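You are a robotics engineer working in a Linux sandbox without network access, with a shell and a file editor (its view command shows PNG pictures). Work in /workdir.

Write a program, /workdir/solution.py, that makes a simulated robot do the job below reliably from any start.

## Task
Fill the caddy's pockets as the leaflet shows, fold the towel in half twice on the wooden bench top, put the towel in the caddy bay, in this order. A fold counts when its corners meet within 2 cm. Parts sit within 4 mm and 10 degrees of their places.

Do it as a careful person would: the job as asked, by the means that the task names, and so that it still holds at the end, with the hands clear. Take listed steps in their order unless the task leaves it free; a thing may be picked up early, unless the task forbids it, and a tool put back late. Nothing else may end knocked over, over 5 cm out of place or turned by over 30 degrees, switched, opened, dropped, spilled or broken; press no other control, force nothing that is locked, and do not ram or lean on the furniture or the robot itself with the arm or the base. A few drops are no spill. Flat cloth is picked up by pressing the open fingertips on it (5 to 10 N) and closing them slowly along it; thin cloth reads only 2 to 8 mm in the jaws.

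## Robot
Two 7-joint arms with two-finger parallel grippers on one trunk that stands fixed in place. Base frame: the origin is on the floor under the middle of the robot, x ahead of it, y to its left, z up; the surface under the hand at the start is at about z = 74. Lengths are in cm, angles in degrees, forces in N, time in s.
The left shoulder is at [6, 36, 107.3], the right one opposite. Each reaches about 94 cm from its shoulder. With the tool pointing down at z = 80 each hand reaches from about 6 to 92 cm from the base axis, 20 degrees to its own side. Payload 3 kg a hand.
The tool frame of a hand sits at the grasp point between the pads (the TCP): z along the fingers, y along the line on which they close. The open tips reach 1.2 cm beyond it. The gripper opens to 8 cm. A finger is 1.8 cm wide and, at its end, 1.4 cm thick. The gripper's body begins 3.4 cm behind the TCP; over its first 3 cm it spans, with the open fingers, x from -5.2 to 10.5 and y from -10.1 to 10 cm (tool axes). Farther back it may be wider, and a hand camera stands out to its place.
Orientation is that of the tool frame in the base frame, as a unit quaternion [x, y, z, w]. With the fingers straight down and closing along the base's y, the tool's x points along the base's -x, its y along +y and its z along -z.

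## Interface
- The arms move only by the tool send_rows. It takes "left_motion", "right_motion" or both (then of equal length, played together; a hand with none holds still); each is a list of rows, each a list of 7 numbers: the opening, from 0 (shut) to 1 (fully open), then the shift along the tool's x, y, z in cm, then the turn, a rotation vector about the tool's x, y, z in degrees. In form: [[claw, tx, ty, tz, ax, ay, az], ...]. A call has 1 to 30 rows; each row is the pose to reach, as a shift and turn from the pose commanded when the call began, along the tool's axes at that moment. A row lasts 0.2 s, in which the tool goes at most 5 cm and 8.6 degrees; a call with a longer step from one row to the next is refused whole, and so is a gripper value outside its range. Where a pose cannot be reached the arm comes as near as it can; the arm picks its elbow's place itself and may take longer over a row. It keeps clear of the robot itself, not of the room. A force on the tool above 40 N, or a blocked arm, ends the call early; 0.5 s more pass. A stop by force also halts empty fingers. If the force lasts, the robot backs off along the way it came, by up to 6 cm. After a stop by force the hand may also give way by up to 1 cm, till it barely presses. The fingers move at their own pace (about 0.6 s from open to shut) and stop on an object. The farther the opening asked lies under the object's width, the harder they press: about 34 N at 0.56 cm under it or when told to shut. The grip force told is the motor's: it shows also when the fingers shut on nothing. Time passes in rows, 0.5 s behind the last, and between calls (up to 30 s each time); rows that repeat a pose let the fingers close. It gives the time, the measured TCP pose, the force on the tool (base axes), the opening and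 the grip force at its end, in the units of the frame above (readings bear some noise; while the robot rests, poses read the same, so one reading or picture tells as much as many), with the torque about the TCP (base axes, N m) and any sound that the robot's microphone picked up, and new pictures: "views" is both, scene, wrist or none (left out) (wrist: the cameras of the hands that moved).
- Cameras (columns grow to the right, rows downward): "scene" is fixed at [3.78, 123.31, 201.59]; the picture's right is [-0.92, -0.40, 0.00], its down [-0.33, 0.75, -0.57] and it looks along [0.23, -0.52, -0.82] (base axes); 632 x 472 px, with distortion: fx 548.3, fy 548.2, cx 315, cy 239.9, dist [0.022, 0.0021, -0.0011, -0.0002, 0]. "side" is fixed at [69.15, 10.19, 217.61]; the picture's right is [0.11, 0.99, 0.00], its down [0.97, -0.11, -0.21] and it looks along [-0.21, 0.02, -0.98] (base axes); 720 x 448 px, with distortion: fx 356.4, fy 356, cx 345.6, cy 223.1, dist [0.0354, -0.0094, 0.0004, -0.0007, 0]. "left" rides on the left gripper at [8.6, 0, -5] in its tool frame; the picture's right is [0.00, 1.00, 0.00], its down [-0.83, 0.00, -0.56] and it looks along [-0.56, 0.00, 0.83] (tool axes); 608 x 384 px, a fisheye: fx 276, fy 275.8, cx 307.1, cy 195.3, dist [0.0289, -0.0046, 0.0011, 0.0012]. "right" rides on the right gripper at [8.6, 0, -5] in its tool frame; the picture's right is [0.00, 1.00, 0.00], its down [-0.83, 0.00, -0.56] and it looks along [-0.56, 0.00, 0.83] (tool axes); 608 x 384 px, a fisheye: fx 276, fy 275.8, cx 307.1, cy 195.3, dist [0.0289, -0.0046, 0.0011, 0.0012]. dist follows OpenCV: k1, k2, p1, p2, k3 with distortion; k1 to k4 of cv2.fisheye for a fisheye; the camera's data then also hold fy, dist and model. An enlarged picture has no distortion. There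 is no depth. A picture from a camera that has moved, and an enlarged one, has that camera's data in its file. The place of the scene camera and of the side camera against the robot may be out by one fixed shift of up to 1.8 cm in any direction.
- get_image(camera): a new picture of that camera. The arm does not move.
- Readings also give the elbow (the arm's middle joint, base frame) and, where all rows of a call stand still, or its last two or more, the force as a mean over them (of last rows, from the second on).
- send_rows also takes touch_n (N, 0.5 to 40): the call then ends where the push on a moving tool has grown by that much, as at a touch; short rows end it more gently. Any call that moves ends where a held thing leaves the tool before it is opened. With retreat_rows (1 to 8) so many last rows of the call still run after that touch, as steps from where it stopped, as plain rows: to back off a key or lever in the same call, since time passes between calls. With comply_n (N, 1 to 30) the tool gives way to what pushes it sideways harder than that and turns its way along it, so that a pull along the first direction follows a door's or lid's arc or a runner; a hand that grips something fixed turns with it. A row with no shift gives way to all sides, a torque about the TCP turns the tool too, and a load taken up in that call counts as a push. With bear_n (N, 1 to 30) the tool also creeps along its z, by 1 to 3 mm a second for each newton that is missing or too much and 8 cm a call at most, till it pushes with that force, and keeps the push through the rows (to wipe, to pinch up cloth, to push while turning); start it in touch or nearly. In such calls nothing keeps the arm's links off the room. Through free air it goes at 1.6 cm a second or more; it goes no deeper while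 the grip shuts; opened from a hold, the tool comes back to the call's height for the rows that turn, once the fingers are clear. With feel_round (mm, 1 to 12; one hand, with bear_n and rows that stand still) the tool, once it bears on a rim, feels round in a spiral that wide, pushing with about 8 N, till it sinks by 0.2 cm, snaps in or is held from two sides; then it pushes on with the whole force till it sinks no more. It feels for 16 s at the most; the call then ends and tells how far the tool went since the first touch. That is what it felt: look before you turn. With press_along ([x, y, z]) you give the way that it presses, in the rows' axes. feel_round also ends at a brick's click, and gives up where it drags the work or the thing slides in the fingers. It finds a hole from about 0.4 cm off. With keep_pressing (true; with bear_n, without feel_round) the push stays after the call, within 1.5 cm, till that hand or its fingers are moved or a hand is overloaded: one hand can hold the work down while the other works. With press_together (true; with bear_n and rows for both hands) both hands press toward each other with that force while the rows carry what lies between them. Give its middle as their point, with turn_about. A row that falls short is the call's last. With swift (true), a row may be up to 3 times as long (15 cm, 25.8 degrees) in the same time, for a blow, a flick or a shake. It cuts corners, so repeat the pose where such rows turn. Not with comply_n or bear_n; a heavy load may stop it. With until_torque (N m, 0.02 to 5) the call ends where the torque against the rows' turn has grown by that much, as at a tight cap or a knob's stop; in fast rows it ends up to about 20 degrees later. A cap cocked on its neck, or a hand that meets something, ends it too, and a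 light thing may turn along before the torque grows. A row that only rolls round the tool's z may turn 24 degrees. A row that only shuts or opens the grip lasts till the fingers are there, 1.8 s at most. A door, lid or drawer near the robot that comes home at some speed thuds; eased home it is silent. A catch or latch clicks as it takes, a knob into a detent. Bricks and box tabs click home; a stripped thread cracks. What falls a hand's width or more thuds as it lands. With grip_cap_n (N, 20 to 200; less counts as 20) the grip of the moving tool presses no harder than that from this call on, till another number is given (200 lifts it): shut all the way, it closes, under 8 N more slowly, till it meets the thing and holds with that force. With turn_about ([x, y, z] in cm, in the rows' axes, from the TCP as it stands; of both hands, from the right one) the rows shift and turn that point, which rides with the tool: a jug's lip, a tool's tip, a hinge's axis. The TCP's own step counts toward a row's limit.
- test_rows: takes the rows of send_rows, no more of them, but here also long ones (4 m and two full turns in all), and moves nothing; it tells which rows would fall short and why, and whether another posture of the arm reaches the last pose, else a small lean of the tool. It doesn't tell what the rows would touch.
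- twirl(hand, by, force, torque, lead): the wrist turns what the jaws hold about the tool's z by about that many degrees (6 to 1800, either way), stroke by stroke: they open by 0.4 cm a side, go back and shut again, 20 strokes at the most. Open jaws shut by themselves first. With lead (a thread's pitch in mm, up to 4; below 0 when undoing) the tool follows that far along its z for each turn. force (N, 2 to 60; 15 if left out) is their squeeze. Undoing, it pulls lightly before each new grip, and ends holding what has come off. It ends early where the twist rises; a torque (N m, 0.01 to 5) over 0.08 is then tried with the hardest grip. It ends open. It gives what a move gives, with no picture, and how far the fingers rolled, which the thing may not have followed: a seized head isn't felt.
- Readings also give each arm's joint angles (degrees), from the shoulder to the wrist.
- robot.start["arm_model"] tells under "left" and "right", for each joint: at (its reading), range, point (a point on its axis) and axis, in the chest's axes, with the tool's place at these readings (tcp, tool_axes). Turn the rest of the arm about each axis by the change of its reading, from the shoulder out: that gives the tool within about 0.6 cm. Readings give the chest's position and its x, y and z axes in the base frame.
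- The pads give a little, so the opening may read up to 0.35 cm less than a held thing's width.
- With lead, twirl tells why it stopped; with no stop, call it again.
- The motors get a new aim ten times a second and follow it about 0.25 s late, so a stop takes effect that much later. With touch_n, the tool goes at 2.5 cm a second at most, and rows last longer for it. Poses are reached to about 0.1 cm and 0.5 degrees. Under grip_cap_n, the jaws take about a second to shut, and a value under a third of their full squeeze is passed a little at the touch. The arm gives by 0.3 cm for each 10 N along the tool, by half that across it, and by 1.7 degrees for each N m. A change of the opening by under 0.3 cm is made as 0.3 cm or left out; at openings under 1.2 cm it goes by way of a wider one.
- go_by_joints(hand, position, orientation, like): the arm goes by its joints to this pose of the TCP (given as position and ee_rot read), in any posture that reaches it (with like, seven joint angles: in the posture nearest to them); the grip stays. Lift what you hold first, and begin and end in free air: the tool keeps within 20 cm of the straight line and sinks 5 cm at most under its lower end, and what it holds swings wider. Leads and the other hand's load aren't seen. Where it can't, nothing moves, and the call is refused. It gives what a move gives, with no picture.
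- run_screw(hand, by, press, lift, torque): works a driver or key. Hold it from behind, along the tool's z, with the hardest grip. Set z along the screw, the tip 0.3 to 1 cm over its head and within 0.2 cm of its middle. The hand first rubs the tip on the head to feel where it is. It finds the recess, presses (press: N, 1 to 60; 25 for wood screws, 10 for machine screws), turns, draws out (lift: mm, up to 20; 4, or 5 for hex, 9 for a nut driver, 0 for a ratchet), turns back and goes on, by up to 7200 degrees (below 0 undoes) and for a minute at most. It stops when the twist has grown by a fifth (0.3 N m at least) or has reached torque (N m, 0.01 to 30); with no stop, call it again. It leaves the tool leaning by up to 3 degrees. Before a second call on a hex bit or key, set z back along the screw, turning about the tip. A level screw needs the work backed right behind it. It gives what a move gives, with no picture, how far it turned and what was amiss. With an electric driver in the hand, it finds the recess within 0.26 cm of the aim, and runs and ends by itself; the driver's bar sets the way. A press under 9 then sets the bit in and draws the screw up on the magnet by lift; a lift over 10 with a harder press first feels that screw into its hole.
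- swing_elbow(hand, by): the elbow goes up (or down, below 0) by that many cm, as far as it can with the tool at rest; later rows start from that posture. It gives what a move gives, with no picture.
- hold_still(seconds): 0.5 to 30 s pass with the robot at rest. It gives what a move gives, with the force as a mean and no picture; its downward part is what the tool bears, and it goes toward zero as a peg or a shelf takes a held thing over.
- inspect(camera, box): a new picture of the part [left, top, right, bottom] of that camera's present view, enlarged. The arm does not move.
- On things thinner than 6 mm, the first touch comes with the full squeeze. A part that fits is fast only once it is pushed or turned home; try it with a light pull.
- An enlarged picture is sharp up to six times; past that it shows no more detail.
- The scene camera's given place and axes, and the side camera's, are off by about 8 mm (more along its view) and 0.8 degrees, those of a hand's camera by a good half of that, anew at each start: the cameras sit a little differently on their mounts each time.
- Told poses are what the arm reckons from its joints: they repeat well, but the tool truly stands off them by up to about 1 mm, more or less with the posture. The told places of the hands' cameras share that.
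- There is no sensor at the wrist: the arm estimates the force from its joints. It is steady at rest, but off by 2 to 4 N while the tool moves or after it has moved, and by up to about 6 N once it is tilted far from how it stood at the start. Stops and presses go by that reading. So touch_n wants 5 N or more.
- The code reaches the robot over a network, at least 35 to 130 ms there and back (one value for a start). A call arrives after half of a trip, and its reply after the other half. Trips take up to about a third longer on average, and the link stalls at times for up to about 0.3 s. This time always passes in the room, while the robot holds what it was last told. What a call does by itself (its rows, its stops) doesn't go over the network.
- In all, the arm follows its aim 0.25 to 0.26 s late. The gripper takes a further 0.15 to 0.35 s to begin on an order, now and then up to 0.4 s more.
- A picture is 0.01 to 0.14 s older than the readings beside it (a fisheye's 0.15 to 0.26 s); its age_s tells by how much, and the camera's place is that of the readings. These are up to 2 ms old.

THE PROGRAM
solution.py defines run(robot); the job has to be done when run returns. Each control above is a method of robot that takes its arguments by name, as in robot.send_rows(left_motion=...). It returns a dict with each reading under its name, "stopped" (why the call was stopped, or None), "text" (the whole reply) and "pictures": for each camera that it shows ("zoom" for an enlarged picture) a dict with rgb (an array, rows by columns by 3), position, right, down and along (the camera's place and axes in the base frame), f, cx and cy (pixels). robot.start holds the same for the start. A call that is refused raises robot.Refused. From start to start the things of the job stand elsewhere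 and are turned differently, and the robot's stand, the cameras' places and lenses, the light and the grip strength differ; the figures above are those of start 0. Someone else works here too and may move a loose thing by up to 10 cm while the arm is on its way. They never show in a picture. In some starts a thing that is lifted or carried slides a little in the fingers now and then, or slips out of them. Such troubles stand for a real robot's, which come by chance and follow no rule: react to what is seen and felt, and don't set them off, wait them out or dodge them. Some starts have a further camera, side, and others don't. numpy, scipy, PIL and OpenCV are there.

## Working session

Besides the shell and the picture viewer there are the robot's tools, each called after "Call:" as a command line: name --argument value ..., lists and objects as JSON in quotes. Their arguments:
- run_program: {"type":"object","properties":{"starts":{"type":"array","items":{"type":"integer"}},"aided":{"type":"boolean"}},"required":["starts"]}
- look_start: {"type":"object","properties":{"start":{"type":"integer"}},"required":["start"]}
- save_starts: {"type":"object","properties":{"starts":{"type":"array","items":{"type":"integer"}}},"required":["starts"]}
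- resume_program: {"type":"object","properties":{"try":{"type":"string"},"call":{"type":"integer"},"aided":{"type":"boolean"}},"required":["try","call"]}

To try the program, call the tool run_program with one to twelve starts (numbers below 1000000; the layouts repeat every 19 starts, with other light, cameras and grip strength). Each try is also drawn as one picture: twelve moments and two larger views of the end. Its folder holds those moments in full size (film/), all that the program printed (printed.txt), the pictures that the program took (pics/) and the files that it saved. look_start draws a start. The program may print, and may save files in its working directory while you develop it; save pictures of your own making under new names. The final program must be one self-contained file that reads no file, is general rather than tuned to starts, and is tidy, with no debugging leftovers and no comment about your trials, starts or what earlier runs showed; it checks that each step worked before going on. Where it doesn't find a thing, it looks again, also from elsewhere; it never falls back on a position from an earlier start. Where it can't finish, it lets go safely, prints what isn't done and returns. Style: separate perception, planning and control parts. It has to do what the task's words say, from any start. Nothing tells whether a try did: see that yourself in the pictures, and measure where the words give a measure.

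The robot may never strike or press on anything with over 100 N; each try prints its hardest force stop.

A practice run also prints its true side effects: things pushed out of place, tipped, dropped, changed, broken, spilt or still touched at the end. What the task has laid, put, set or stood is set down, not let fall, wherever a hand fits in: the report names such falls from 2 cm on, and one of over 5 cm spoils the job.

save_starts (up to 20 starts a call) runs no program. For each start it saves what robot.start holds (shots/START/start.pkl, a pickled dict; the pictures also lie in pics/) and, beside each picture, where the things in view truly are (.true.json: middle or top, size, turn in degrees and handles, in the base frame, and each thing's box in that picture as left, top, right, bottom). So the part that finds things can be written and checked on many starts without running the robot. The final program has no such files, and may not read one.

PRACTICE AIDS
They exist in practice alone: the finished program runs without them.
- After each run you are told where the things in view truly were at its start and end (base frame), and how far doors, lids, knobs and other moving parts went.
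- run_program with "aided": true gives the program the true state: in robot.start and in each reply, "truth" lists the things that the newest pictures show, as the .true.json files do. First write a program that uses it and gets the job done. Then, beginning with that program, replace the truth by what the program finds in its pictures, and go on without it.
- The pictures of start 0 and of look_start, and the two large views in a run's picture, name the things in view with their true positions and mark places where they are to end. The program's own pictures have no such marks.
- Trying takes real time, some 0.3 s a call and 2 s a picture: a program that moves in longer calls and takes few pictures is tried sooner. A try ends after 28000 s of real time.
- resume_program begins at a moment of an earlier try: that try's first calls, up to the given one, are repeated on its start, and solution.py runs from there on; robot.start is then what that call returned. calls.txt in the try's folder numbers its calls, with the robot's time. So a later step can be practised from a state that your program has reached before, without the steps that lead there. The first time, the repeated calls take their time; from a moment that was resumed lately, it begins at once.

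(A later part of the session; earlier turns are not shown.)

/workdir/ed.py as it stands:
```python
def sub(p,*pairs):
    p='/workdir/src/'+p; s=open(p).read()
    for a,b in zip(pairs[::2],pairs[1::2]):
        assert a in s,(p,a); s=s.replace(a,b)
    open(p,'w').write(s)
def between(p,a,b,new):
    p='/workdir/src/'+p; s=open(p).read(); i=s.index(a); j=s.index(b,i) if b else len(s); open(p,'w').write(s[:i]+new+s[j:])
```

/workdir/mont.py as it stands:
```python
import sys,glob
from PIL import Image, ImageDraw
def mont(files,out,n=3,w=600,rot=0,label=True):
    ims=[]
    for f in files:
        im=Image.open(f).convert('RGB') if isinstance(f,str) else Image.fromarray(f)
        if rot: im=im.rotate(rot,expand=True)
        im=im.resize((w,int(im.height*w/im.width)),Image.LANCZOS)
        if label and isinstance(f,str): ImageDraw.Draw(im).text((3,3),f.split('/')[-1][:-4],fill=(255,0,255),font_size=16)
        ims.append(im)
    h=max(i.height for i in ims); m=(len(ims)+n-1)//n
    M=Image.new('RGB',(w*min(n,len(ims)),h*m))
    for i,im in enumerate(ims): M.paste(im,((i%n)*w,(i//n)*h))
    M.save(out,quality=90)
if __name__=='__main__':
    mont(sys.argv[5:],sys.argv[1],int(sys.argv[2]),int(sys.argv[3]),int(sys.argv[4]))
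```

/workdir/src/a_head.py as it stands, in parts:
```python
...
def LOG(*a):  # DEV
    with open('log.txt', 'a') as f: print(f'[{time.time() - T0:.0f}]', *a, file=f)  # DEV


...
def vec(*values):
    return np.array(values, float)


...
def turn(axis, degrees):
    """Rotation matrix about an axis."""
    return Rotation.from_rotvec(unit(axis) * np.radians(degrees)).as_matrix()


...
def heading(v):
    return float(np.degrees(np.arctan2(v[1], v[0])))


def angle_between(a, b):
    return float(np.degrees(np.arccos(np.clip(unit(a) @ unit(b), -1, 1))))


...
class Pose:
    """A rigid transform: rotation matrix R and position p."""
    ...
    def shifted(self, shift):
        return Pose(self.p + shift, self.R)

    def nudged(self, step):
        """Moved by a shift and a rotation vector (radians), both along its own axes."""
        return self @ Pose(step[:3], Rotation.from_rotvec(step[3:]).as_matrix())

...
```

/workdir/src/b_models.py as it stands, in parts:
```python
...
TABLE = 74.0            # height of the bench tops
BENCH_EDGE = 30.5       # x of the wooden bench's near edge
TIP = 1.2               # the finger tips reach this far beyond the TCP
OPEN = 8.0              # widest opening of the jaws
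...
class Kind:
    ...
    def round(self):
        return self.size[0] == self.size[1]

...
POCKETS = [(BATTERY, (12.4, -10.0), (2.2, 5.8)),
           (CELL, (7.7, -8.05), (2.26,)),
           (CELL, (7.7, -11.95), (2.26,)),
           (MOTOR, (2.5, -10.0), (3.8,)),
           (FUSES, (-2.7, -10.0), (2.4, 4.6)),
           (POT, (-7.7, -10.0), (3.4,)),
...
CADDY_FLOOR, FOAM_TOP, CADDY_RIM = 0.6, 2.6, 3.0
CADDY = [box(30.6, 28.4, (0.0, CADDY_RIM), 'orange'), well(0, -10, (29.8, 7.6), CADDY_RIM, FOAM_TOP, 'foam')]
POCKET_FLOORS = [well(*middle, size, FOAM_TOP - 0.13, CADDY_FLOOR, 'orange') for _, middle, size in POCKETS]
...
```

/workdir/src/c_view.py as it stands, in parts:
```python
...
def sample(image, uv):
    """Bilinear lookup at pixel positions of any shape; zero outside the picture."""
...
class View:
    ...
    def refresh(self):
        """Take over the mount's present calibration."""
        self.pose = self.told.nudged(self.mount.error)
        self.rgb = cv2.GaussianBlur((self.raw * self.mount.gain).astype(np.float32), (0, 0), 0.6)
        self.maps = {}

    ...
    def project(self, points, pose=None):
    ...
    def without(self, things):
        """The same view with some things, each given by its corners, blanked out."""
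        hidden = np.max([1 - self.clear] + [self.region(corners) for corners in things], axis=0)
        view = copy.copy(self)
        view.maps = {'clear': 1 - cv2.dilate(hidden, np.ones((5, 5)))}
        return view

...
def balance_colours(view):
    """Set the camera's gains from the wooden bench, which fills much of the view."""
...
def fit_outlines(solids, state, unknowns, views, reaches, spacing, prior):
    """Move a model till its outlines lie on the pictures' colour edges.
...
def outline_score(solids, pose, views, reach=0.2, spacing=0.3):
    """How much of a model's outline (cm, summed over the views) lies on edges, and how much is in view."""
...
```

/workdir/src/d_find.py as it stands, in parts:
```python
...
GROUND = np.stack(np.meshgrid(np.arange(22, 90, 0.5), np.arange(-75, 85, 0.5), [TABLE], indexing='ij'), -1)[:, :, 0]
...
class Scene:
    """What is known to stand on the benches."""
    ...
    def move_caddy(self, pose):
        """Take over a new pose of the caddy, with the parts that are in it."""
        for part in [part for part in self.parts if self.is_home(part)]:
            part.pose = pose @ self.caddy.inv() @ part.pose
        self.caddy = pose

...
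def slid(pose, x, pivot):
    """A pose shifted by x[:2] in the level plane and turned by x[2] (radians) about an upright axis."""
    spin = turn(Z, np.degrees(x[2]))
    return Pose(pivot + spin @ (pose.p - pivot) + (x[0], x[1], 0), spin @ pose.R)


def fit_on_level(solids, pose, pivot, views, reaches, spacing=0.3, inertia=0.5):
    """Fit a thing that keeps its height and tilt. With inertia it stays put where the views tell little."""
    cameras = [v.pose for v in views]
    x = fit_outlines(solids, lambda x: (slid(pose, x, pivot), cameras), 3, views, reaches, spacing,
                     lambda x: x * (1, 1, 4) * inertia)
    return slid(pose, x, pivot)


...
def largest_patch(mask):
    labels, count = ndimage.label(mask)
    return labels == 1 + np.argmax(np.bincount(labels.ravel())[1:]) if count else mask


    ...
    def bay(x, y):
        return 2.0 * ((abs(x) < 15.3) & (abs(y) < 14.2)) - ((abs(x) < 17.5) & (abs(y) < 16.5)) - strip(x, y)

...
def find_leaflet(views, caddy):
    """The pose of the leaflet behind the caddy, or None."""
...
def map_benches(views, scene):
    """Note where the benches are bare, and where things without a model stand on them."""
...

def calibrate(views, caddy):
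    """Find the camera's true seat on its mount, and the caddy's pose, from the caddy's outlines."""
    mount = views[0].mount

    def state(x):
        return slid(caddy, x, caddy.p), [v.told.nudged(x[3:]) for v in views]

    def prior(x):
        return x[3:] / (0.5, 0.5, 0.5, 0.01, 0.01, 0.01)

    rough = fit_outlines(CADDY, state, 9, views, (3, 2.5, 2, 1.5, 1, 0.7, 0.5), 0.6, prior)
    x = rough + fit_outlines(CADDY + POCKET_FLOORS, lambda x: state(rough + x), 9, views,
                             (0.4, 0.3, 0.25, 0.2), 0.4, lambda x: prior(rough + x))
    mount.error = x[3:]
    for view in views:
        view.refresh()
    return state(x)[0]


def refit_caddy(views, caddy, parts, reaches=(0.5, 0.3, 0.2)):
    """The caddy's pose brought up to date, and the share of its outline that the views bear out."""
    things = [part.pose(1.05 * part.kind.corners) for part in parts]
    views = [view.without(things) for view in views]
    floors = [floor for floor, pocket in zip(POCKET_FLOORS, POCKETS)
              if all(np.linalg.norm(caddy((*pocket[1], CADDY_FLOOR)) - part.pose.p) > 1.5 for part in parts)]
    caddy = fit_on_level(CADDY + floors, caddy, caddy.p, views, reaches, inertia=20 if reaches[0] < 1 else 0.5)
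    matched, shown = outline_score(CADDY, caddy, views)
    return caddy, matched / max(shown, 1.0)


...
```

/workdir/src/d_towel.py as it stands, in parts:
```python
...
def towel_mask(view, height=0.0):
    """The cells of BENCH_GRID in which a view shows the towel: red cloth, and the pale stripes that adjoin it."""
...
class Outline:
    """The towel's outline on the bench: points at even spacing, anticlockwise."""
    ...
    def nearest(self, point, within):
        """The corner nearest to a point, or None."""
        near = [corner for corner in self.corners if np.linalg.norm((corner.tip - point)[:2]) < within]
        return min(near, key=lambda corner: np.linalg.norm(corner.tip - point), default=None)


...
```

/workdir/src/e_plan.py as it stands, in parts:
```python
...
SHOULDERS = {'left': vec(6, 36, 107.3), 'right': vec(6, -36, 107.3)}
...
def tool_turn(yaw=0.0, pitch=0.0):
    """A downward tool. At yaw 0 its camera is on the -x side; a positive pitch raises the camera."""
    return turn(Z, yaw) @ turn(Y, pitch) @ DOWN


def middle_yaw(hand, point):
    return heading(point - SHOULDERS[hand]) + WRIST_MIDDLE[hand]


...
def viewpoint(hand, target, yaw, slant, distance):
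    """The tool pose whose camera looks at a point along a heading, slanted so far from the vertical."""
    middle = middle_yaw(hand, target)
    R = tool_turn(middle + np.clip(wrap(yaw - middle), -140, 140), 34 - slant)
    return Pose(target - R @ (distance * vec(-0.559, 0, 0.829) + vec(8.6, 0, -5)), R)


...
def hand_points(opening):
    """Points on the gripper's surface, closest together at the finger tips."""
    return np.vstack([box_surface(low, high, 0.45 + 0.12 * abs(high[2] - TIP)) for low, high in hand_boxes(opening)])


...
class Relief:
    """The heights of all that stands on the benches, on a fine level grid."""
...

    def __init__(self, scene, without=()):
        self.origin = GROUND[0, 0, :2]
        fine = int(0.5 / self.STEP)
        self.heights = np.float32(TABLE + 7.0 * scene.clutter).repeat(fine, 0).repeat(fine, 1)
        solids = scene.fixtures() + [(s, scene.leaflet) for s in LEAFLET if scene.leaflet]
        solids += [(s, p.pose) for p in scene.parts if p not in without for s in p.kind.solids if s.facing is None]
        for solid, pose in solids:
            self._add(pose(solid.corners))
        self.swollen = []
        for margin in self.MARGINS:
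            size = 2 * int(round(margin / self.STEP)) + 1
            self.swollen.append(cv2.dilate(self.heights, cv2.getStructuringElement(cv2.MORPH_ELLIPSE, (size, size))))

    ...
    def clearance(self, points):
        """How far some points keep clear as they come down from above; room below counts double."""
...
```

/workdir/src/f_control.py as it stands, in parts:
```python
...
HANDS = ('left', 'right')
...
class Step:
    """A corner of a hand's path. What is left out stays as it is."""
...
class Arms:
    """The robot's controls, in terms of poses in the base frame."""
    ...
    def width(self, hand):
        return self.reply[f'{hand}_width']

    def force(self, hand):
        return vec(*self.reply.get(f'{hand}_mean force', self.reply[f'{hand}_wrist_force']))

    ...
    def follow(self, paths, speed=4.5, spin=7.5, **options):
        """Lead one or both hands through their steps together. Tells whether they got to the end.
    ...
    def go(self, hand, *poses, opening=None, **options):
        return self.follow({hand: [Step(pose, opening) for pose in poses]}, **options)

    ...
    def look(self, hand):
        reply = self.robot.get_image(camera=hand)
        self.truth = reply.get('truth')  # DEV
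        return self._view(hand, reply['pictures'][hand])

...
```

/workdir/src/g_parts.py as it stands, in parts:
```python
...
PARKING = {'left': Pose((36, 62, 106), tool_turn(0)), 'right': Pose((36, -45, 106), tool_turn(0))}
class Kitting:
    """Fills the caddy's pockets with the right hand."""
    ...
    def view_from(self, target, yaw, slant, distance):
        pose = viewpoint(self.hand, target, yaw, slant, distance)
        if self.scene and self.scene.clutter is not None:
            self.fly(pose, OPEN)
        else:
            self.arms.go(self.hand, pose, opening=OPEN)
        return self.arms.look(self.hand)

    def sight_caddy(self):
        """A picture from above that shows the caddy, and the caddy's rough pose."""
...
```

View /workdir/v/m.png

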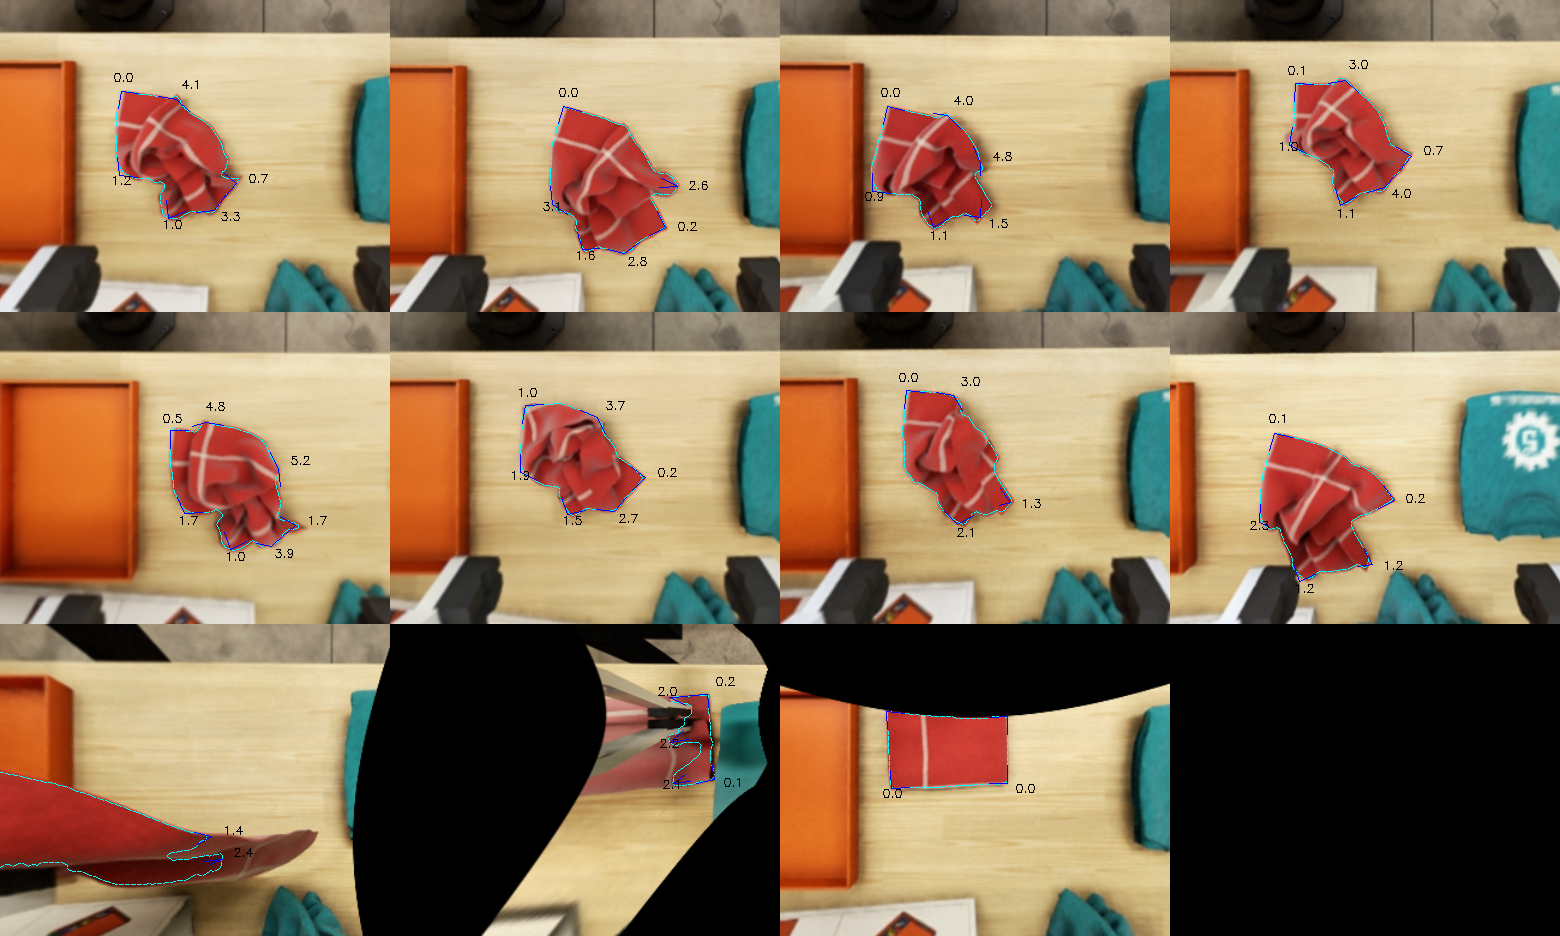

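```bash
cd /workdir; python - <<'E'
from ed import *
between('d_find.py','def calibrate(views, caddy):','def refit_caddy(','''def caddy_in_view(views, caddy, parts):
    """The views with some parts blanked out, and the pieces of the caddy that they leave to be seen."""
    things = [part.pose(1.05 * part.kind.corners) for part in parts]
    floors = [floor for floor, pocket in zip(POCKET_FLOORS, POCKETS)
              if all(np.linalg.norm(caddy((*pocket[1], CADDY_FLOOR)) - part.pose.p) > 1.5 for part in parts)]
    return [view.without(things) for view in views], CADDY + floors


def calibrate(views, caddy, parts=(), inertia=0.0):
    """Find the camera's true seat on its mount, and the caddy's pose, from the caddy's outlines."""
    masked, solids = caddy_in_view(views, caddy, parts)

    def state(x):
        return slid(caddy, x, caddy.p), [v.told.nudged(x[3:]) for v in views]

    def prior(x):
        return x * (inertia, inertia, 10 * inertia, 2, 2, 2, 100, 100, 100)

    rough = fit_outlines(CADDY, state, 9, masked, (3, 2.5, 2, 1.5, 1, 0.7, 0.5), 0.6, prior)
    x = rough + fit_outlines(solids, lambda x: state(rough + x), 9, masked,
                             (0.4, 0.3, 0.25, 0.2), 0.4, lambda x: prior(rough + x))
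    views[0].mount.error = x[3:]
    for view in views:
        view.refresh()
    return state(x)[0]


''')
between('d_find.py','    things = [part.pose(1.05 * part.kind.corners) for part in parts]\n    views = [view.without','    matched, shown = outline_score(CADDY, caddy, views)','''    views, solids = caddy_in_view(views, caddy, parts)
    caddy = fit_on_level(solids, caddy, caddy.p, views, reaches, inertia=20 if reaches[0] < 1 else 0.5)
''')
sub('e_plan.py',"def __init__(self, scene, without=()):","def __init__(self, scene, without=(), clutter_height=7.0):","TABLE + 7.0 * scene.clutter","TABLE + clutter_height * scene.clutter")
E
cat > src/e_towel.py <<'E'


# ======================================================================================
# Planning: pinches and paths for the towel
# ======================================================================================

TOWEL_LONG, TOWEL_SHORT = 40.0, 27.0
HOLD_YAW = {'left': -90.0, 'right': 90.0}       # jaws closing along x, cameras on the outer sides
PINCH_LEVEL = TABLE + TIP + 0.25                # TCP height at which the tips touch a sheet of cloth


def cloth_pose(hand, point, yaw=None, pitch=0.0):
    """A downward tool at a point, leaning outward as far as the arm needs to get there."""
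    yaw, offset = HOLD_YAW[hand] if yaw is None else yaw, vec(*point) - SHOULDERS[hand]
    lack = np.hypot(*offset[:2]) - 77.0 + ((point[2] - 88.0) / 11) ** 2
    gain = 0.3 * max(np.cos(np.radians(yaw - heading(offset))), 0.3)
    return Pose(point, tool_turn(yaw, pitch - np.clip(lack / gain, 0, 40)))


@dataclass(eq=False)
class Pinch:
    """One finger pins the cloth, the other sweeps its edge in from outside and presses it against the first."""
    hand: str
    edge: np.ndarray        # where the sweep meets the edge
    way: np.ndarray         # from the pinning finger toward the sweeping one
    yaw: float
    depth: float = 3.3
    margin: float = 1.0

    @property
    def opening(self):
        return self.depth + self.margin

    def pose(self, closed=0.0, lift=0.0):
        """The tool's pose when the jaws have closed by this share."""
        point = self.edge + self.way * ((1 - closed) * self.opening / 2 - self.depth)
        level = cloth_pose(self.hand, (*self.edge[:2], PINCH_LEVEL), self.yaw)
        return Pose((*point[:2], PINCH_LEVEL + lift), level.R)


def pinch_at(hand, corner, yaw):
    """The pinch of a corner by jaws that are turned to a yaw."""
    way = turn(Z, yaw) @ Y
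    way = way * np.sign(way @ corner.outward)
    inside = corner.tip - 1.7 * corner.outward
    return Pinch(hand, inside + way * (way @ (corner.tip - inside)), way, yaw)


def plan_pinch(hand, corner, relief):
    """The best pinch of a corner that keeps clear of all else, or None."""
    middle, best = middle_yaw(hand, corner.tip), []
    for yaw in middle + np.arange(-135, 136, 10):
        pinch = pinch_at(hand, corner, yaw)
        slant, lean = angle_between(pinch.way, corner.outward), angle_between(pinch.pose().R[:, 2], -Z)
        if slant < 50 and lean < 22:
            points = pinch.pose(lift=0.6)(hand_points(pinch.opening))
            if relief.clearance(points) > 0.4 and points[:, 2].argmin() >= 0 and pinch.edge[0] > BENCH_EDGE + 1.5:
                best.append((slant / 45 + lean / 10 + abs(yaw - HOLD_YAW[hand]) / 120, pinch))
    return min(best, key=lambda entry: entry[0], default=(0, None))[1]
E
cat > src/h_towel.py <<'E'


# ======================================================================================
# The job, second step: the towel is spread out, folded and laid in the bay
# ======================================================================================

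class Cloth:
    """The hands' ways of handling cloth."""

    def __init__(self, arms):
        self.arms = arms

    def see(self, hand):
        view = self.arms.look(hand)
        outline = Outline(towel_mask(view))
        SHOW(self.arms, view, outline)  # DEV
        return outline

    def holds(self, hand):
        return 0.1 < self.arms.width(hand) < 2.0

    def hover(self, *pinches):
        """Bring open jaws over their places, by way of a safe height."""
        paths = {}
        for pinch in pinches:
            here, there = self.arms.pose(pinch.hand), pinch.pose(lift=9)
            level = max(here.p[2], TABLE + 16)
            paths[pinch.hand] = [Step(here.shifted(Z * (level - here.p[2]))),
                                 Step(there.shifted(Z * (TABLE + 16 - there.p[2])), pinch.opening), Step(there)]
        return self.arms.follow(paths)

    def sweep(self, *pinches):
        """Press the finger tips down and close them along the cloth. Tells whether each hand has got it."""
        arms = self.arms
        if (arms.follow({p.hand: [Step(p.pose(lift=6), p.opening), Step(p.pose(lift=1.2))] for p in pinches}, speed=2.5)
                and arms.follow({p.hand: [Step(p.pose())] for p in pinches}, speed=0.6)):
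            arms.follow({p.hand: [Step(rows=3), Step(p.pose(closed=1), 0.0, rows=7), Step()] for p in pinches}, bear_n=7)
        if arms.reply['stopped']:
            arms.follow({p.hand: [Step(opening=0.0), Step(rows=2)] for p in pinches})
        LOG('sweep', *[f'{p.hand} {p.edge[:2]} yaw {p.yaw:.0f} -> {arms.pose(p.hand).p} w{arms.width(p.hand)}' for p in pinches])  # DEV
        return all(self.holds(p.hand) for p in pinches)

    def release(self, ways, opening=4.5):
        """Open the jaws, each hand moving one finger only, in the given way; then lift them off."""
        self.arms.follow({hand: [Step(self.arms.pose(hand).shifted(way * opening / 2), opening, rows=4), Step()]
                          for hand, way in ways.items()})
        self.arms.follow({hand: [Step(self.arms.pose(hand).shifted(8 * Z))] for hand in ways}, speed=2.5)


class Folding:
    """Spreads the towel out on the bench, folds it twice and lays it in the caddy's bay."""

    def __init__(self, arms, scene):
        self.arms, self.scene, self.cloth = arms, scene, Cloth(arms)
        self.relief = self.wall = None

    # ---- looking

    def prepare(self):
        """Calibrate the left camera on the caddy, and map what stands around the towel."""
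        arms, scene, views = self.arms, self.scene, []
        arms.go('right', arms.pose('right').shifted(Z * max(96 - arms.pose('right').p[2], 0)), PARKING['right'])
        for spot, yaw, slant, distance in (((0, 38, 0), 0, 20, 42), ((0, 6, 0), 20, 20, 38), ((0, 2, 2), -70, 35, 32),
                                           ((2, 2, 2), -170, 12, 32), ((0, 45, 0), -110, 20, 40)):
            arms.go('left', viewpoint('left', scene.caddy(spot), yaw, slant, distance), opening=OPEN)
            views.append(arms.look('left'))
            if len(views) == 1:
                balance_colours(views[0])
        scene.move_caddy(calibrate(views[:4], scene.caddy, scene.parts, inertia=60))
        scene.leaflet = find_leaflet(views, scene.caddy) or scene.leaflet
        map_benches(views, scene)
        towel = ndimage.binary_dilation(towel_mask(views[0]) | towel_mask(views[-1]), iterations=12)
        scene.clutter &= sample(np.float32(towel), (GROUND - BENCH_GRID[0, 0])[..., 1::-1] / CELL_CM) < 0.5
        self.relief = Relief(scene, clutter_height=3.5)
        self.wall = scene.caddy(np.array([(-15.3, 14.2, 0), (15.3, 14.2, 0)]))[:, 1].max()
        LOG('prepared', scene.caddy, arms.mounts['left'].error, 'leaflet', scene.leaflet, 'wall', self.wall)  # DEV

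    def survey(self):
        """The towel's outline on the bench, from two sides, so that raised parts count where they stand."""
        masks = []
        for yaw in (-90, 0):
            self.arms.go('left', self.arms.pose('left').shifted(Z * max(92 - self.arms.pose('left').p[2], 0)),
                         viewpoint('left', vec(48, self.wall + 24, TABLE), yaw, 18, 44), opening=OPEN)
            view = self.arms.look('left')
            masks.append(towel_mask(view) | (sample(view.clear, view.project(BENCH_GRID)) < 0.5))
        outline = Outline(largest_patch(masks[0] & masks[1] & ndimage.binary_dilation(towel_mask(view), iterations=50)))
        SHOW(self.arms, view, outline)  # DEV
        return outline

    # ---- spreading out

    def take(self, hand, corners):
        """Pinch the first of some corners that the hand can get at."""
        for corner in corners:
            pinch = plan_pinch(hand, corner, self.relief)
            if pinch and self.cloth.hover(pinch):
                corner = self.cloth.see(hand).nearest(corner.tip, 3.0)
                pinch = corner and plan_pinch(hand, corner, self.relief)
                if pinch:
                    return self.cloth.sweep(pinch)
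        return False

    def hand_over(self):
        """Trail the towel from the left hand, so that the right one can take the corner that hangs lowest."""
        arms = self.arms
        spot, way = vec(37.5, self.wall + 6, TABLE), turn(Z, 50) @ X

        def along(distance, height):
            return cloth_pose('left', spot + distance * way + height * Z, -50)

        arms.go('left', arms.pose('left').shifted(12 * Z), along(5, 44), along(-6, 46), speed=3.5)
        distance = 27
        arms.follow({'left': [Step(along(-6, 46), rows=3), Step(along(2, 30)), Step(along(distance, 8))],
                     'right': [Step(rows=3), Step(), Step(cloth_pose('right', (38, self.wall - 12, 100), 90, -10), OPEN)]},
                    speed=2.5)
        for _ in range(4):
            outline = self.cloth.see('right')
            if not (self.cloth.holds('left') and outline.corners):
                return False
            tip = min(outline.corners, key=lambda corner: corner.tip @ way)
            lack = max(spot[0] - tip.tip[0], spot[1] - tip.tip[1])
            if lack < 1.5:
                return self.take('right', [tip])
            distance += lack / 0.75
            arms.go('left', along(distance, 8), speed=2)
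        return False

    def both(self, x, z, y, span):
        """Steps that bring the hands side by side, the right one to y."""
        return {'right': Step(cloth_pose('right', (x, y, z))), 'left': Step(cloth_pose('left', (x, y + span, z)))}

    def lead(self, *steps, **options):
        return self.arms.follow({hand: [step[hand] for step in steps] for hand in HANDS}, **options)

    def stretch(self):
        """Lift the towel between both hands and draw it taut. Returns the distance between them."""
        arms, y = self.arms, self.wall + 2
        span = max(np.linalg.norm(arms.pose('left').p - arms.pose('right').p) - 4, 24)
        self.lead({hand: Step(arms.pose(hand).shifted(Z * max(88 - arms.pose(hand).p[2], 0))) for hand in HANDS},
                  self.both(38, 108, y, span), speed=3.5)
        arms.go('left', cloth_pose('left', (38, y + 50, 108)), touch_n=5)
        span = arms.pose('left').p[1] - y
        LOG('stretched', round(span, 1), arms.force('left'), arms.force('right'), arms.width('left'), arms.width('right'))  # DEV
        SHOW(arms)  # DEV
        return span

    def lay(self, span):
        """Lay the hanging towel down so that its lowest edge comes to lie along the bench's near edge."""
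        hang, span = min(TOWEL_LONG * TOWEL_SHORT / (span + 3), TOWEL_LONG), span - 1
        y = self.wall + min(3.8, 22.5 - span / 2)
        reach = min(hang - 4, 20)
        self.lead(self.both(30, TABLE + hang + 3, y, span), speed=3.5)
        self.lead(self.both(31, TABLE + hang - 4, y, span), self.both(34 + reach, TABLE + 1.6 * (hang - reach), y, span),
                  speed=2)

    def spread(self):
        """Bring the towel to lie with a long edge flat along the bench's near edge."""
        arms, cloth = self.arms, self.cloth
        outline = self.survey()
        if not (self.take('left', sorted(outline.corners, key=lambda corner: corner.doubt)) and self.hand_over()):
            return False
        for _ in range(4):
            span = self.stretch()
            if not all(cloth.holds(hand) for hand in HANDS):
                return False
            self.lay(span)
            SHOW(arms)  # DEV
            if abs(span - (TOWEL_LONG - 3)) < 2.5:
                cloth.release({hand: 0 * X for hand in HANDS})
                return True
            cloth.release({'left': 0 * X})
            arms.go('left', viewpoint('left', vec(42, self.wall + 28, TABLE), -90, 18, 38), opening=OPEN)
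            outline, held = cloth.see('left'), arms.pose('right').p

            def rating(corner):
                distance = np.linalg.norm(corner.tip - held) + 3
                return corner.doubt + min(abs(distance - TOWEL_LONG) / 3, 2 + abs(distance - 48) / 5)

            corners = [corner for corner in outline.corners if np.linalg.norm((corner.tip - held)[:2]) > 26]
            LOG('choice', [(corner, round(float(rating(corner)), 1), round(float(np.linalg.norm(corner.tip - held)), 1)) for corner in corners])  # DEV
            if not self.take('left', sorted(corners, key=rating)):
                return False
        return False

    def let_go(self):
        """Lay down whatever the hands hold, and take the right one out of the way."""
        self.cloth.release({hand: 0 * X for hand in HANDS})
        self.arms.go('right', cloth_pose('right', (38, self.wall - 25, 100)))
E
cat >> src/a_head.py <<'E'
SHOWN = []  # DEV
def TOWEL(arms):  # DEV
    t = [t for t in getattr(arms, 'truth', None) or [] if t['name'] == 'towel']  # DEV
    return np.array(t[0]['own_corners']) if t else None  # DEV
def SHOW(arms, view=None, o=None):  # DEV
    if view is None: view = arms.look('left')  # DEV
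    C = TOWEL(arms); k = 1.0  # DEV
    im = np.clip(sample(view.rgb, view.project(BENCH_GRID)), 0, 255).astype(np.uint8)  # DEV
    px = lambda p: (int(round((p[1] + 20) / CELL_CM)), int(round((p[0] - 24) / CELL_CM)))  # DEV
    for p in o.points if o else []: im[min(px(p)[1], 299), min(px(p)[0], 599)] = (0, 255, 255)  # DEV
    for c in o.corners if o else []: cv2.putText(im, f'{c.doubt:.1f}', px(c.tip + 2 * c.outward), 0, .35, (0, 0, 0), 1)  # DEV
    for i, c in enumerate(C if C is not None else []): cv2.putText(im, str(i + 1), px(c + (1, -.8, 0)), 0, .4, (0, 200, 0) if c[2] < 76 else (0, 0, 255), 1)  # DEV
    y0 = int((getattr(arms, 'wall', 23) + 10) / CELL_CM); im = im[:250, y0:y0 + 320].copy(); n = len(SHOWN); SHOWN.append(n)  # DEV
    cv2.putText(im, str(n), (3, 14), 0, .5, (255, 0, 255), 2); cv2.imwrite(f'o{n:02d}.png', im[..., ::-1])  # DEV
    LOG(f'#{n}', arms.reply['time_s'], None if C is None else C.tolist(), f'area {o.area:.0f} {o.corners}' if o else '')  # DEV
E
cat > r_t1.py <<'E'


def quick_scene(arms):
    k = Kitting(arms); arms.go('left', PARKING['left'])
    first, caddy = k.sight_caddy(); middle = caddy((0, -20, 2))
    views = [first] + [k.view_from(middle + offset, *angles) for offset, *angles in (((0, 0, 0), -60, 40, 32), ((0, -2, 0), 90, 48, 32), ((11, -1, 0), 130, 15, 27))]
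    scene = Scene(calibrate(views, caddy)); scene.leaflet = find_leaflet(views, scene.caddy)
    f = Folding(arms, scene); f.prepare(); arms.wall = f.wall
    pickle.dump((scene.caddy.p, scene.caddy.R, scene.leaflet and scene.leaflet.p, scene.bare, scene.clutter, f.wall, {h: (m.error, m.gain) for h, m in arms.mounts.items()}), open('state.pkl', 'wb'))
    return f
E
cat > r_t2.py <<'E'
def run(robot):
    arms = Arms(robot); f = quick_scene(arms)
    for i in range(2):
        ok = f.spread(); LOG('SPREAD', ok); f.let_go()
        if ok: break
    f.survey()
E
cat r_t1.py r_t2.py > r_run.py; cat build.py; python build.py r_run.py && python -c "import solution"
```

```text
import glob,sys
final='final' in sys.argv
extra=[a for a in sys.argv[1:] if a.endswith('.py')]
files=sorted(glob.glob('/workdir/src/*.py'))
if extra: files=files[:-1]+extra
s=''.join(open(f).read() for f in files)
if final: s=''.join(l for l in s.splitlines(True) if not l.rstrip().endswith('# DEV'))
compile(s,'solution.py','exec'); open('/workdir/solution.py','w').write(s); print(len(s.splitlines()),'lines')
1989 lines
```

Call:
run_program --starts '[0,4,9,10,14]' --aided true

```text
start 0: the program ran to its end; ended at 186 s after 95 calls; force stops 0; side effects: none; picture: runs/034_start0/film.png
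truly, at the start (base frame, cm): spare servo middle [42.7, -13.2, 77.2], turned -90.0 degrees; grease pot middle [53.1, -10.1, 77.6], turned -118.0 degrees; fuse case middle [38.1, -13.2, 77.3], turned -90.0 degrees; spare motor middle [47.7, -13.2, 78.5], turned -90.0 degrees; purple cell middle [62.9, -11.0, 78.6], turned -90.0 degrees; purple cell middle [62.9, -15.4, 78.6], turned -90.0 degrees; battery pack middle [54.4, -23.1, 75.0], turned -175.0 degrees; towel middle [50.5, 39.5, 76.1], its own corners [[55.9, 37.6, 74.1], [53.2, 50.4, 75.6], [51.2, 48.2, 74.1], [39.9, 30.4, 74.1]], 25% lying open; wooden bench top top [67.5, 37.0, 74.0], turned 90.0 degrees; caddy bay top [50.5, 13.0, 74.6], turned -90.0 degrees; processor module middle [57.1, -52.8, 76.4], turned -90.0 degrees; cube relay middle [62.7, -57.3, 76.9], turned -90.0 degrees; cube relay middle [62.7, -51.1, 76.9], turned -90.0 degrees; module board middle [65.5, -57.3, 75.0], turned -90.0 degrees; driver module middle [68.3, -57.3, 76.6], turned -90.0 degrees; driver module middle [68.3, -51.3, 76.6], turned -90.0 degrees
truly, at the end (base frame, cm): spare servo middle [42.7, -13.2, 77.2], turned -90.0 degrees; grease pot middle [53.1, -10.1, 77.6], turned -118.0 degrees; fuse case middle [38.1, -13.2, 77.3], turned -90.0 degrees; spare motor middle [47.7, -13.2, 78.5], turned -90.0 degrees; purple cell middle [62.9, -11.0, 78.6], turned -90.0 degrees; purple cell middle [62.9, -15.4, 78.6], turned -90.0 degrees; battery pack middle [54.4, -23.1, 75.0], turned -175.0 degrees; towel middle [51.9, 42.3, 75.2], its own corners [[40.9, 52.7, 74.1], [54.6, 64.1, 74.4], [40.3, 29.8, 74.1], [53.8, 22.7, 76.6]], 47% lying open; wooden bench top top [67.5, 37.0, 74.0], turned 90.0 degrees; caddy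 bay top [50.5, 13.0, 74.6], turned -90.0 degrees; pit caddy middle [50.5, 9.0, 75.5], turned -90.0 degrees; spares board middle [50.5, -13.2, 75.2], turned -90.0 degrees; folded team t-shirt middle [48.9, 77.7, 77.1], turned -89.0 degrees

start 4: the program ran to its end; ended at 124 s after 67 calls; force stops 0; side effects: none; picture: runs/034_start4/film.png
truly, at the start (base frame, cm): spare servo middle [42.7, -13.2, 77.2], turned -90.0 degrees; grease pot middle [53.5, -16.1, 77.6], turned -141.0 degrees; fuse case middle [36.0, -17.2, 77.3], turned 131.0 degrees; spare motor middle [47.7, -13.2, 78.5], turned -90.0 degrees; purple cell middle [47.2, -21.6, 75.0], turned -176.0 degrees; purple cell middle [69.8, -12.9, 75.1], turned -91.0 degrees; battery pack middle [58.9, -16.4, 78.7], turned 81.0 degrees; towel middle [50.9, 35.7, 75.7], its own corners [[56.0, 35.6, 74.1], [56.3, 45.3, 77.2], [48.7, 45.8, 74.1], [41.6, 23.5, 74.1]], 30% lying open; wooden bench top top [67.5, 37.0, 74.0], turned 90.0 degrees; caddy bay top [50.5, 13.0, 74.6], turned -90.0 degrees; spares board middle [50.5, -13.2, 75.2], turned -90.0 degrees; pit caddy middle [50.5, 9.0, 75.5], turned -90.0 degrees; pit kit leaflet middle [80.3, 20.9, 87.3], turned -99.0 degrees
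truly, at the end (base frame, cm): spare servo middle [42.7, -13.2, 77.2], turned -90.0 degrees; grease pot middle [53.5, -16.1, 77.6], turned -141.0 degrees; fuse case middle [36.0, -17.2, 77.3], turned 131.0 degrees; spare motor middle [47.7, -13.2, 78.5], turned -90.0 degrees; purple cell middle [47.2, -21.6, 75.0], turned -176.0 degrees; purple cell middle [69.8, -12.9, 75.1], turned -91.0 degrees; battery pack middle [58.9, -16.4, 78.7], turned 81.0 degrees; towel middle [55.7, 53.7, 74.7], its own corners [[48.5, 42.2, 74.3], [36.9, 41.1, 74.1], [60.4, 47.4, 74.3], [68.5, 69.4, 76.9]], 55% lying open; wooden bench top top [67.5, 37.0, 74.0], turned 90.0 degrees; caddy bay top [50.5, 13.0, 74.6], turned -90.0 degrees; pit caddy middle [50.5, 9.0, 75.5], turned -90.0 degrees; spares board middle [50.5, -13.2, 75.2], turned -90.0 degrees; folded team t-shirt middle [48.9, 77.7, 77.1], turned -89.0 degrees

start 9: the program ran to its end; ended at 114 s after 57 calls; force stops 0; side effects: none; picture: runs/034_start9/film.png
truly, at the start (base frame, cm): spare servo middle [42.7, -3.2, 77.2], turned -90.0 degrees; grease pot middle [53.1, -3.2, 77.6], turned -90.0 degrees; fuse case middle [38.1, -3.2, 77.3], turned -90.0 degrees; spare motor middle [47.7, -3.2, 78.5], turned -90.0 degrees; purple cell middle [54.4, 3.9, 77.5], turned 73.0 degrees; purple cell middle [49.1, -11.2, 75.0], turned -1.0 degrees; battery pack middle [68.1, -12.8, 75.0], turned -156.0 degrees; towel middle [52.2, 48.5, 76.1], its own corners [[57.4, 46.6, 74.1], [57.3, 59.9, 77.2], [48.6, 55.7, 74.1], [42.9, 38.4, 74.1]], 27% lying open; wooden bench top top [67.5, 47.0, 74.0], turned 90.0 degrees; caddy bay top [50.5, 23.0, 74.6], turned -90.0 degrees; spares board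 middle [50.5, -3.2, 75.2], turned -90.0 degrees; pit caddy middle [50.5, 19.0, 75.5], turned -90.0 degrees; pit kit leaflet middle [79.4, 30.6, 87.3], turned -93.0 degrees
truly, at the end (base frame, cm): spare servo middle [42.7, -3.2, 77.2], turned -90.0 degrees; grease pot middle [53.1, -3.2, 77.6], turned -90.0 degrees; fuse case middle [38.1, -3.2, 77.3], turned -90.0 degrees; spare motor middle [47.7, -3.2, 78.5], turned -90.0 degrees; purple cell middle [54.4, 3.9, 77.5], turned 73.0 degrees; purple cell middle [49.1, -11.2, 75.0], turned -1.0 degrees; battery pack middle [68.1, -12.8, 75.0], turned -156.0 degrees; towel middle [49.1, 55.1, 75.0], its own corners [[47.9, 60.1, 74.4], [57.2, 60.4, 74.6], [37.4, 40.1, 74.1], [41.0, 47.7, 74.1]], 40% lying open; wooden bench top top [67.5, 47.0, 74.0], turned 90.0 degrees; caddy bay top [50.5, 23.0, 74.6], turned -90.0 degrees; pit caddy middle [50.5, 19.0, 75.5], turned -90.0 degrees; spares board middle [50.5, -3.2, 75.2], turned -90.0 degrees; folded team t-shirt middle [48.9, 87.7, 77.1], turned -89.0 degrees

start 10: the program ran to its end; ended at 89 s after 48 calls; force stops 0; side effects: none; picture: runs/034_start10/film.png
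truly, at the start (base frame, cm): spare servo middle [43.5, -20.9, 75.0], turned 11.0 degrees; grease pot middle [55.8, -21.7, 75.6], turned -1.0 degrees; fuse case middle [36.2, -15.5, 77.3], turned 76.0 degrees; spare motor middle [47.7, -13.2, 78.5], turned -90.0 degrees; purple cell middle [51.6, -6.1, 77.5], turned -112.0 degrees; purple cell middle [62.9, -15.4, 78.6], turned -90.0 degrees; battery pack middle [58.0, -13.2, 78.7], turned -90.0 degrees; towel middle [47.7, 41.5, 76.1], its own corners [[51.8, 41.7, 74.1], [51.8, 52.9, 74.1], [53.7, 45.0, 77.9], [45.4, 34.4, 75.9]], 24% lying open; wooden bench top top [67.5, 37.0, 74.0], turned 90.0 degrees; caddy bay top [50.5, 13.0, 74.6], turned -90.0 degrees; spares board middle [50.5, -13.2, 75.2], turned -90.0 degrees; pit caddy middle [50.5, 9.1, 75.5], turned -90.0 degrees
truly, at the end (base frame, cm): spare servo middle [43.5, -20.9, 75.0], turned 11.0 degrees; grease pot middle [55.8, -21.7, 75.6], turned -1.0 degrees; fuse case middle [36.2, -15.5, 77.3], turned 76.0 degrees; spare motor middle [47.7, -13.2, 78.5], turned -90.0 degrees; purple cell middle [51.6, -6.1, 77.5], turned -112.0 degrees; purple cell middle [62.9, -15.4, 78.6], turned -90.0 degrees; battery pack middle [58.0, -13.2, 78.7], turned -90.0 degrees; towel middle [47.6, 40.3, 75.9], its own corners [[52.4, 41.0, 74.1], [52.9, 49.4, 74.1], [54.2, 43.9, 77.2], [44.5, 34.1, 75.5]], 24% lying open; wooden bench top top [67.5, 37.0, 74.0], turned 90.0 degrees; caddy bay top [50.5, 13.0, 74.6], turned -90.0 degrees; pit caddy middle [50.5, 9.1, 75.5], turned -90.0 degrees; spares board middle [50.5, -13.2, 75.2], turned -90.0 degrees; folded team t-shirt middle [48.9, 77.7, 77.1], turned -89.0 degrees

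start 14: the program ran to its end; ended at 131 s after 73 calls; force stops 0; side effects: none; picture: runs/034_start14/film.png
truly, at the start (base frame, cm): spare servo middle [42.7, -23.8, 77.2], turned -91.0 degrees; grease pot middle [53.1, -23.9, 77.6], turned -91.0 degrees; fuse case middle [36.7, -25.1, 77.3], turned -69.0 degrees; spare motor middle [47.7, -23.9, 78.5], turned -91.0 degrees; purple cell middle [62.9, -21.8, 78.6], turned -91.0 degrees; purple cell middle [50.7, -16.5, 77.2], turned -118.0 degrees; battery pack middle [58.0, -24.0, 78.7], turned -91.0 degrees; towel middle [57.0, 34.0, 75.8], its own corners [[62.0, 33.4, 74.1], [65.2, 42.5, 77.4], [55.6, 47.2, 74.1], [43.9, 26.7, 74.1]], 31% lying open; wooden bench top top [67.5, 27.0, 74.0], turned 90.0 degrees; caddy bay top [50.5, 3.0, 74.6], turned -90.0 degrees; pit kit leaflet middle [84.4, 12.9, 87.3], turned -86.0 degrees; spares board middle [50.5, -23.9, 75.2], turned -91.0 degrees; pit caddy middle [50.5, -0.9, 75.5], turned -90.0 degrees; team t-shirt middle [78.5, 50.8, 76.6], its own corners (two of the hem, then the upper outer ends) [[84.0, 53.1, 74.6], [81.4, 48.5, 74.2], [77.6, 54.2, 74.1], [78.6, 36.2, 74.7]], the middle of its top edge [74.5, 47.0, 74.2], 20% lying open
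truly, at the end (base frame, cm): spare servo middle [42.7, -23.8, 77.2], turned -91.0 degrees; grease pot middle [53.1, -23.9, 77.6], turned -91.0 degrees; fuse case middle [36.7, -25.1, 77.3], turned -69.0 degrees; spare motor middle [47.7, -23.9, 78.5], turned -91.0 degrees; purple cell middle [62.9, -21.8, 78.6], turned -91.0 degrees; purple cell middle [50.7, -16.5, 77.2], turned -118.0 degrees; battery pack middle [58.0, -24.0, 78.7], turned -91.0 degrees; towel middle [48.6, 35.9, 74.2], its own corners [[37.3, 17.1, 74.1], [53.6, 17.5, 76.2], [55.0, 54.3, 74.4], [39.0, 55.1, 74.1]], 63% lying open; wooden bench top top [67.5, 27.0, 74.0], turned 90.0 degrees; caddy bay top [50.5, 3.0, 74.6], turned -90.0 degrees; pit caddy middle [50.5, -0.9, 75.5], turned -90.0 degrees; spares board middle [50.5, -23.9, 75.2], turned -91.0 degrees; folded team t-shirt middle [48.9, 67.7, 77.1], turned -89.0 degrees
```

```bash
cd /workdir; for s in 0 4 9 10 14; do echo "== $s"; cut -c1-215 runs/034_start$s/log.txt | sed 's/\] \[/][/g; s/, /,/g' | grep -v "^\[[0-9]*\] #" ; done; python mont.py v/m.png 6 260 0 runs/034_start0/o*.png runs/034_start14/o*.png
```

```text
== 0
[49] prepared <[50.53  9.04 74.  ] yaw -0.1 z [0. 0. 1.]> [-0.09 -0.34 -0.25 -0.    0.01  0.  ] leaflet <[73.5 -4.5 74. ] yaw 0.0 z [0. 0. 1.]> wall 23.26607371649863
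[75] sweep left [40.07 32.09] yaw -88 -> [43.42 32.25 75.41] w0.34
[133] SPREAD False
[181] sweep left [60.79 30.97] yaw -155 -> [59.54 33.87 75.4 ] w0.18
[262] sweep right [45.65 29.72] yaw 9 -> [45.28 33.02 75.42] w0.27
[291]    136.5 stopped in row 2 (left hand): the force on the tool changed  l [ 38.15  56.98 108.1 ] F[-1.1 -2.7  1. ] w0.17 [[18.29,0.23]]
[291] stretched 31.7 [-1.1 -2.7  1. ][ 0.4  3.7 -0.9] 0.17 0.27
[331] choice [((66.0,52.1 a87 s6/9),1.6,32.8),((41.0,56.9 a87 s12/6),0.2,36.9)]
[360] sweep left [41.37 57.56] yaw -139 -> [43.47 55.12 75.4 ] w0.25
[377]    163.3 stopped in row 2 (left hand): the force on the tool changed  l [ 38.04  59.95 107.79] F[0.5 0.3 0.5] w0.25 [[15.32,0.26]]
[377] stretched 34.7 [0.5 0.3 0.5][ 1.9 -2.  -2. ] 0.25 0.27
[401] SPREAD True
== 4
[49] prepared <[50.67  8.96 74.  ] yaw -0.5 z [0. 0. 1.]> [-0.18 -0.06  0.5  -0.01 -0.    0.  ] leaflet <[71.  12.5 74. ] yaw 0.0 z [0. 0. 1.]> wall 23.29981211783329
[77] sweep left [56.13 45.88] yaw -19 -> [55.16 42.87 75.46] w0.2
[140] SPREAD False
[176] sweep left [35.21 53.66] yaw -89 -> [38.52 53.7  75.35] w0.22
[241] SPREAD False
== 9
[47] prepared <[50.26 19.04 74.  ] yaw 0.8 z [0. 0. 1.]> [-0.02 -0.1   0.4   0.01 -0.    0.01] leaflet <[69. 13. 74.] yaw 0.0 z [0. 0. 1.]> wall 33.44170597429856
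[78] sweep left [53.96 39.55] yaw -126 -> [51.42 41.41 75.5 ] w0.29
[125] SPREAD False
[160] sweep left [42.89 36.55] yaw -131 -> [40.43 38.72 75.52] w0.19
[200] SPREAD False
== 10
[47] prepared <[50.49  9.05 74.  ] yaw -0.4 z [0. 0. 1.]> [-0.51  0.06  0.49 -0.01  0.    0.01] leaflet <[75.5 10.5 74. ] yaw 0.0 z [0. 0. 1.]> wall 23.366071502921614
[72] sweep left [51.71 52.82] yaw 0 -> [51.77 49.6  75.46] w0.1
[72] SPREAD False
[109] sweep left [51.63 51.08] yaw 8 -> [52.2  47.86 75.44] w0.0
[109] SPREAD False
== 14
[50] prepared <[50.52 -0.91 74.  ] yaw 0.1 z [0. 0. 1.]> [ 0.31 -0.24 -0.39 -0.    0.    0.  ] leaflet <[ 75.  -14.5  74. ] yaw 0.0 z [0. 0. 1.]> wall 13.326847050312086
[72] sweep left [44.02 26.69] yaw -64 -> [46.91 28.14 75.36] w0.24
[149] sweep right [37.42 24.78] yaw 113 -> [40.41 26.24 75.35] w0.32
[169]    86.4 stopped in row 3 (left hand): the force on the tool changed  l [ 37.98  60.2  108.05] F[-1.4 -3.4 -0.6] w0.24 [[5.13,0.47]]
[169] stretched 44.9 [-1.4 -3.4 -0.6][-0.2  3.9 -0.7] 0.24 0.28
[201] choice [((52.6,54.5 a81 s3/5),2.5,41.2),((36.8,45.3 a93 s13/14),0.5,35.7)]
[227] sweep left [36.93 45.27] yaw -113 -> [40.05 43.9  75.38] w0.17
[246]    111.4 stopped in row 2 (left hand): the force on the tool changed  l [ 37.95  50.38 107.92] F[-1.2 -2.6  0.4] w0.17 [[14.95,0.4]]
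[246] stretched 35.1 [-1.2 -2.6  0.4][0.5 2.2 0.3] 0.17 0.28
[269] SPREAD True
```

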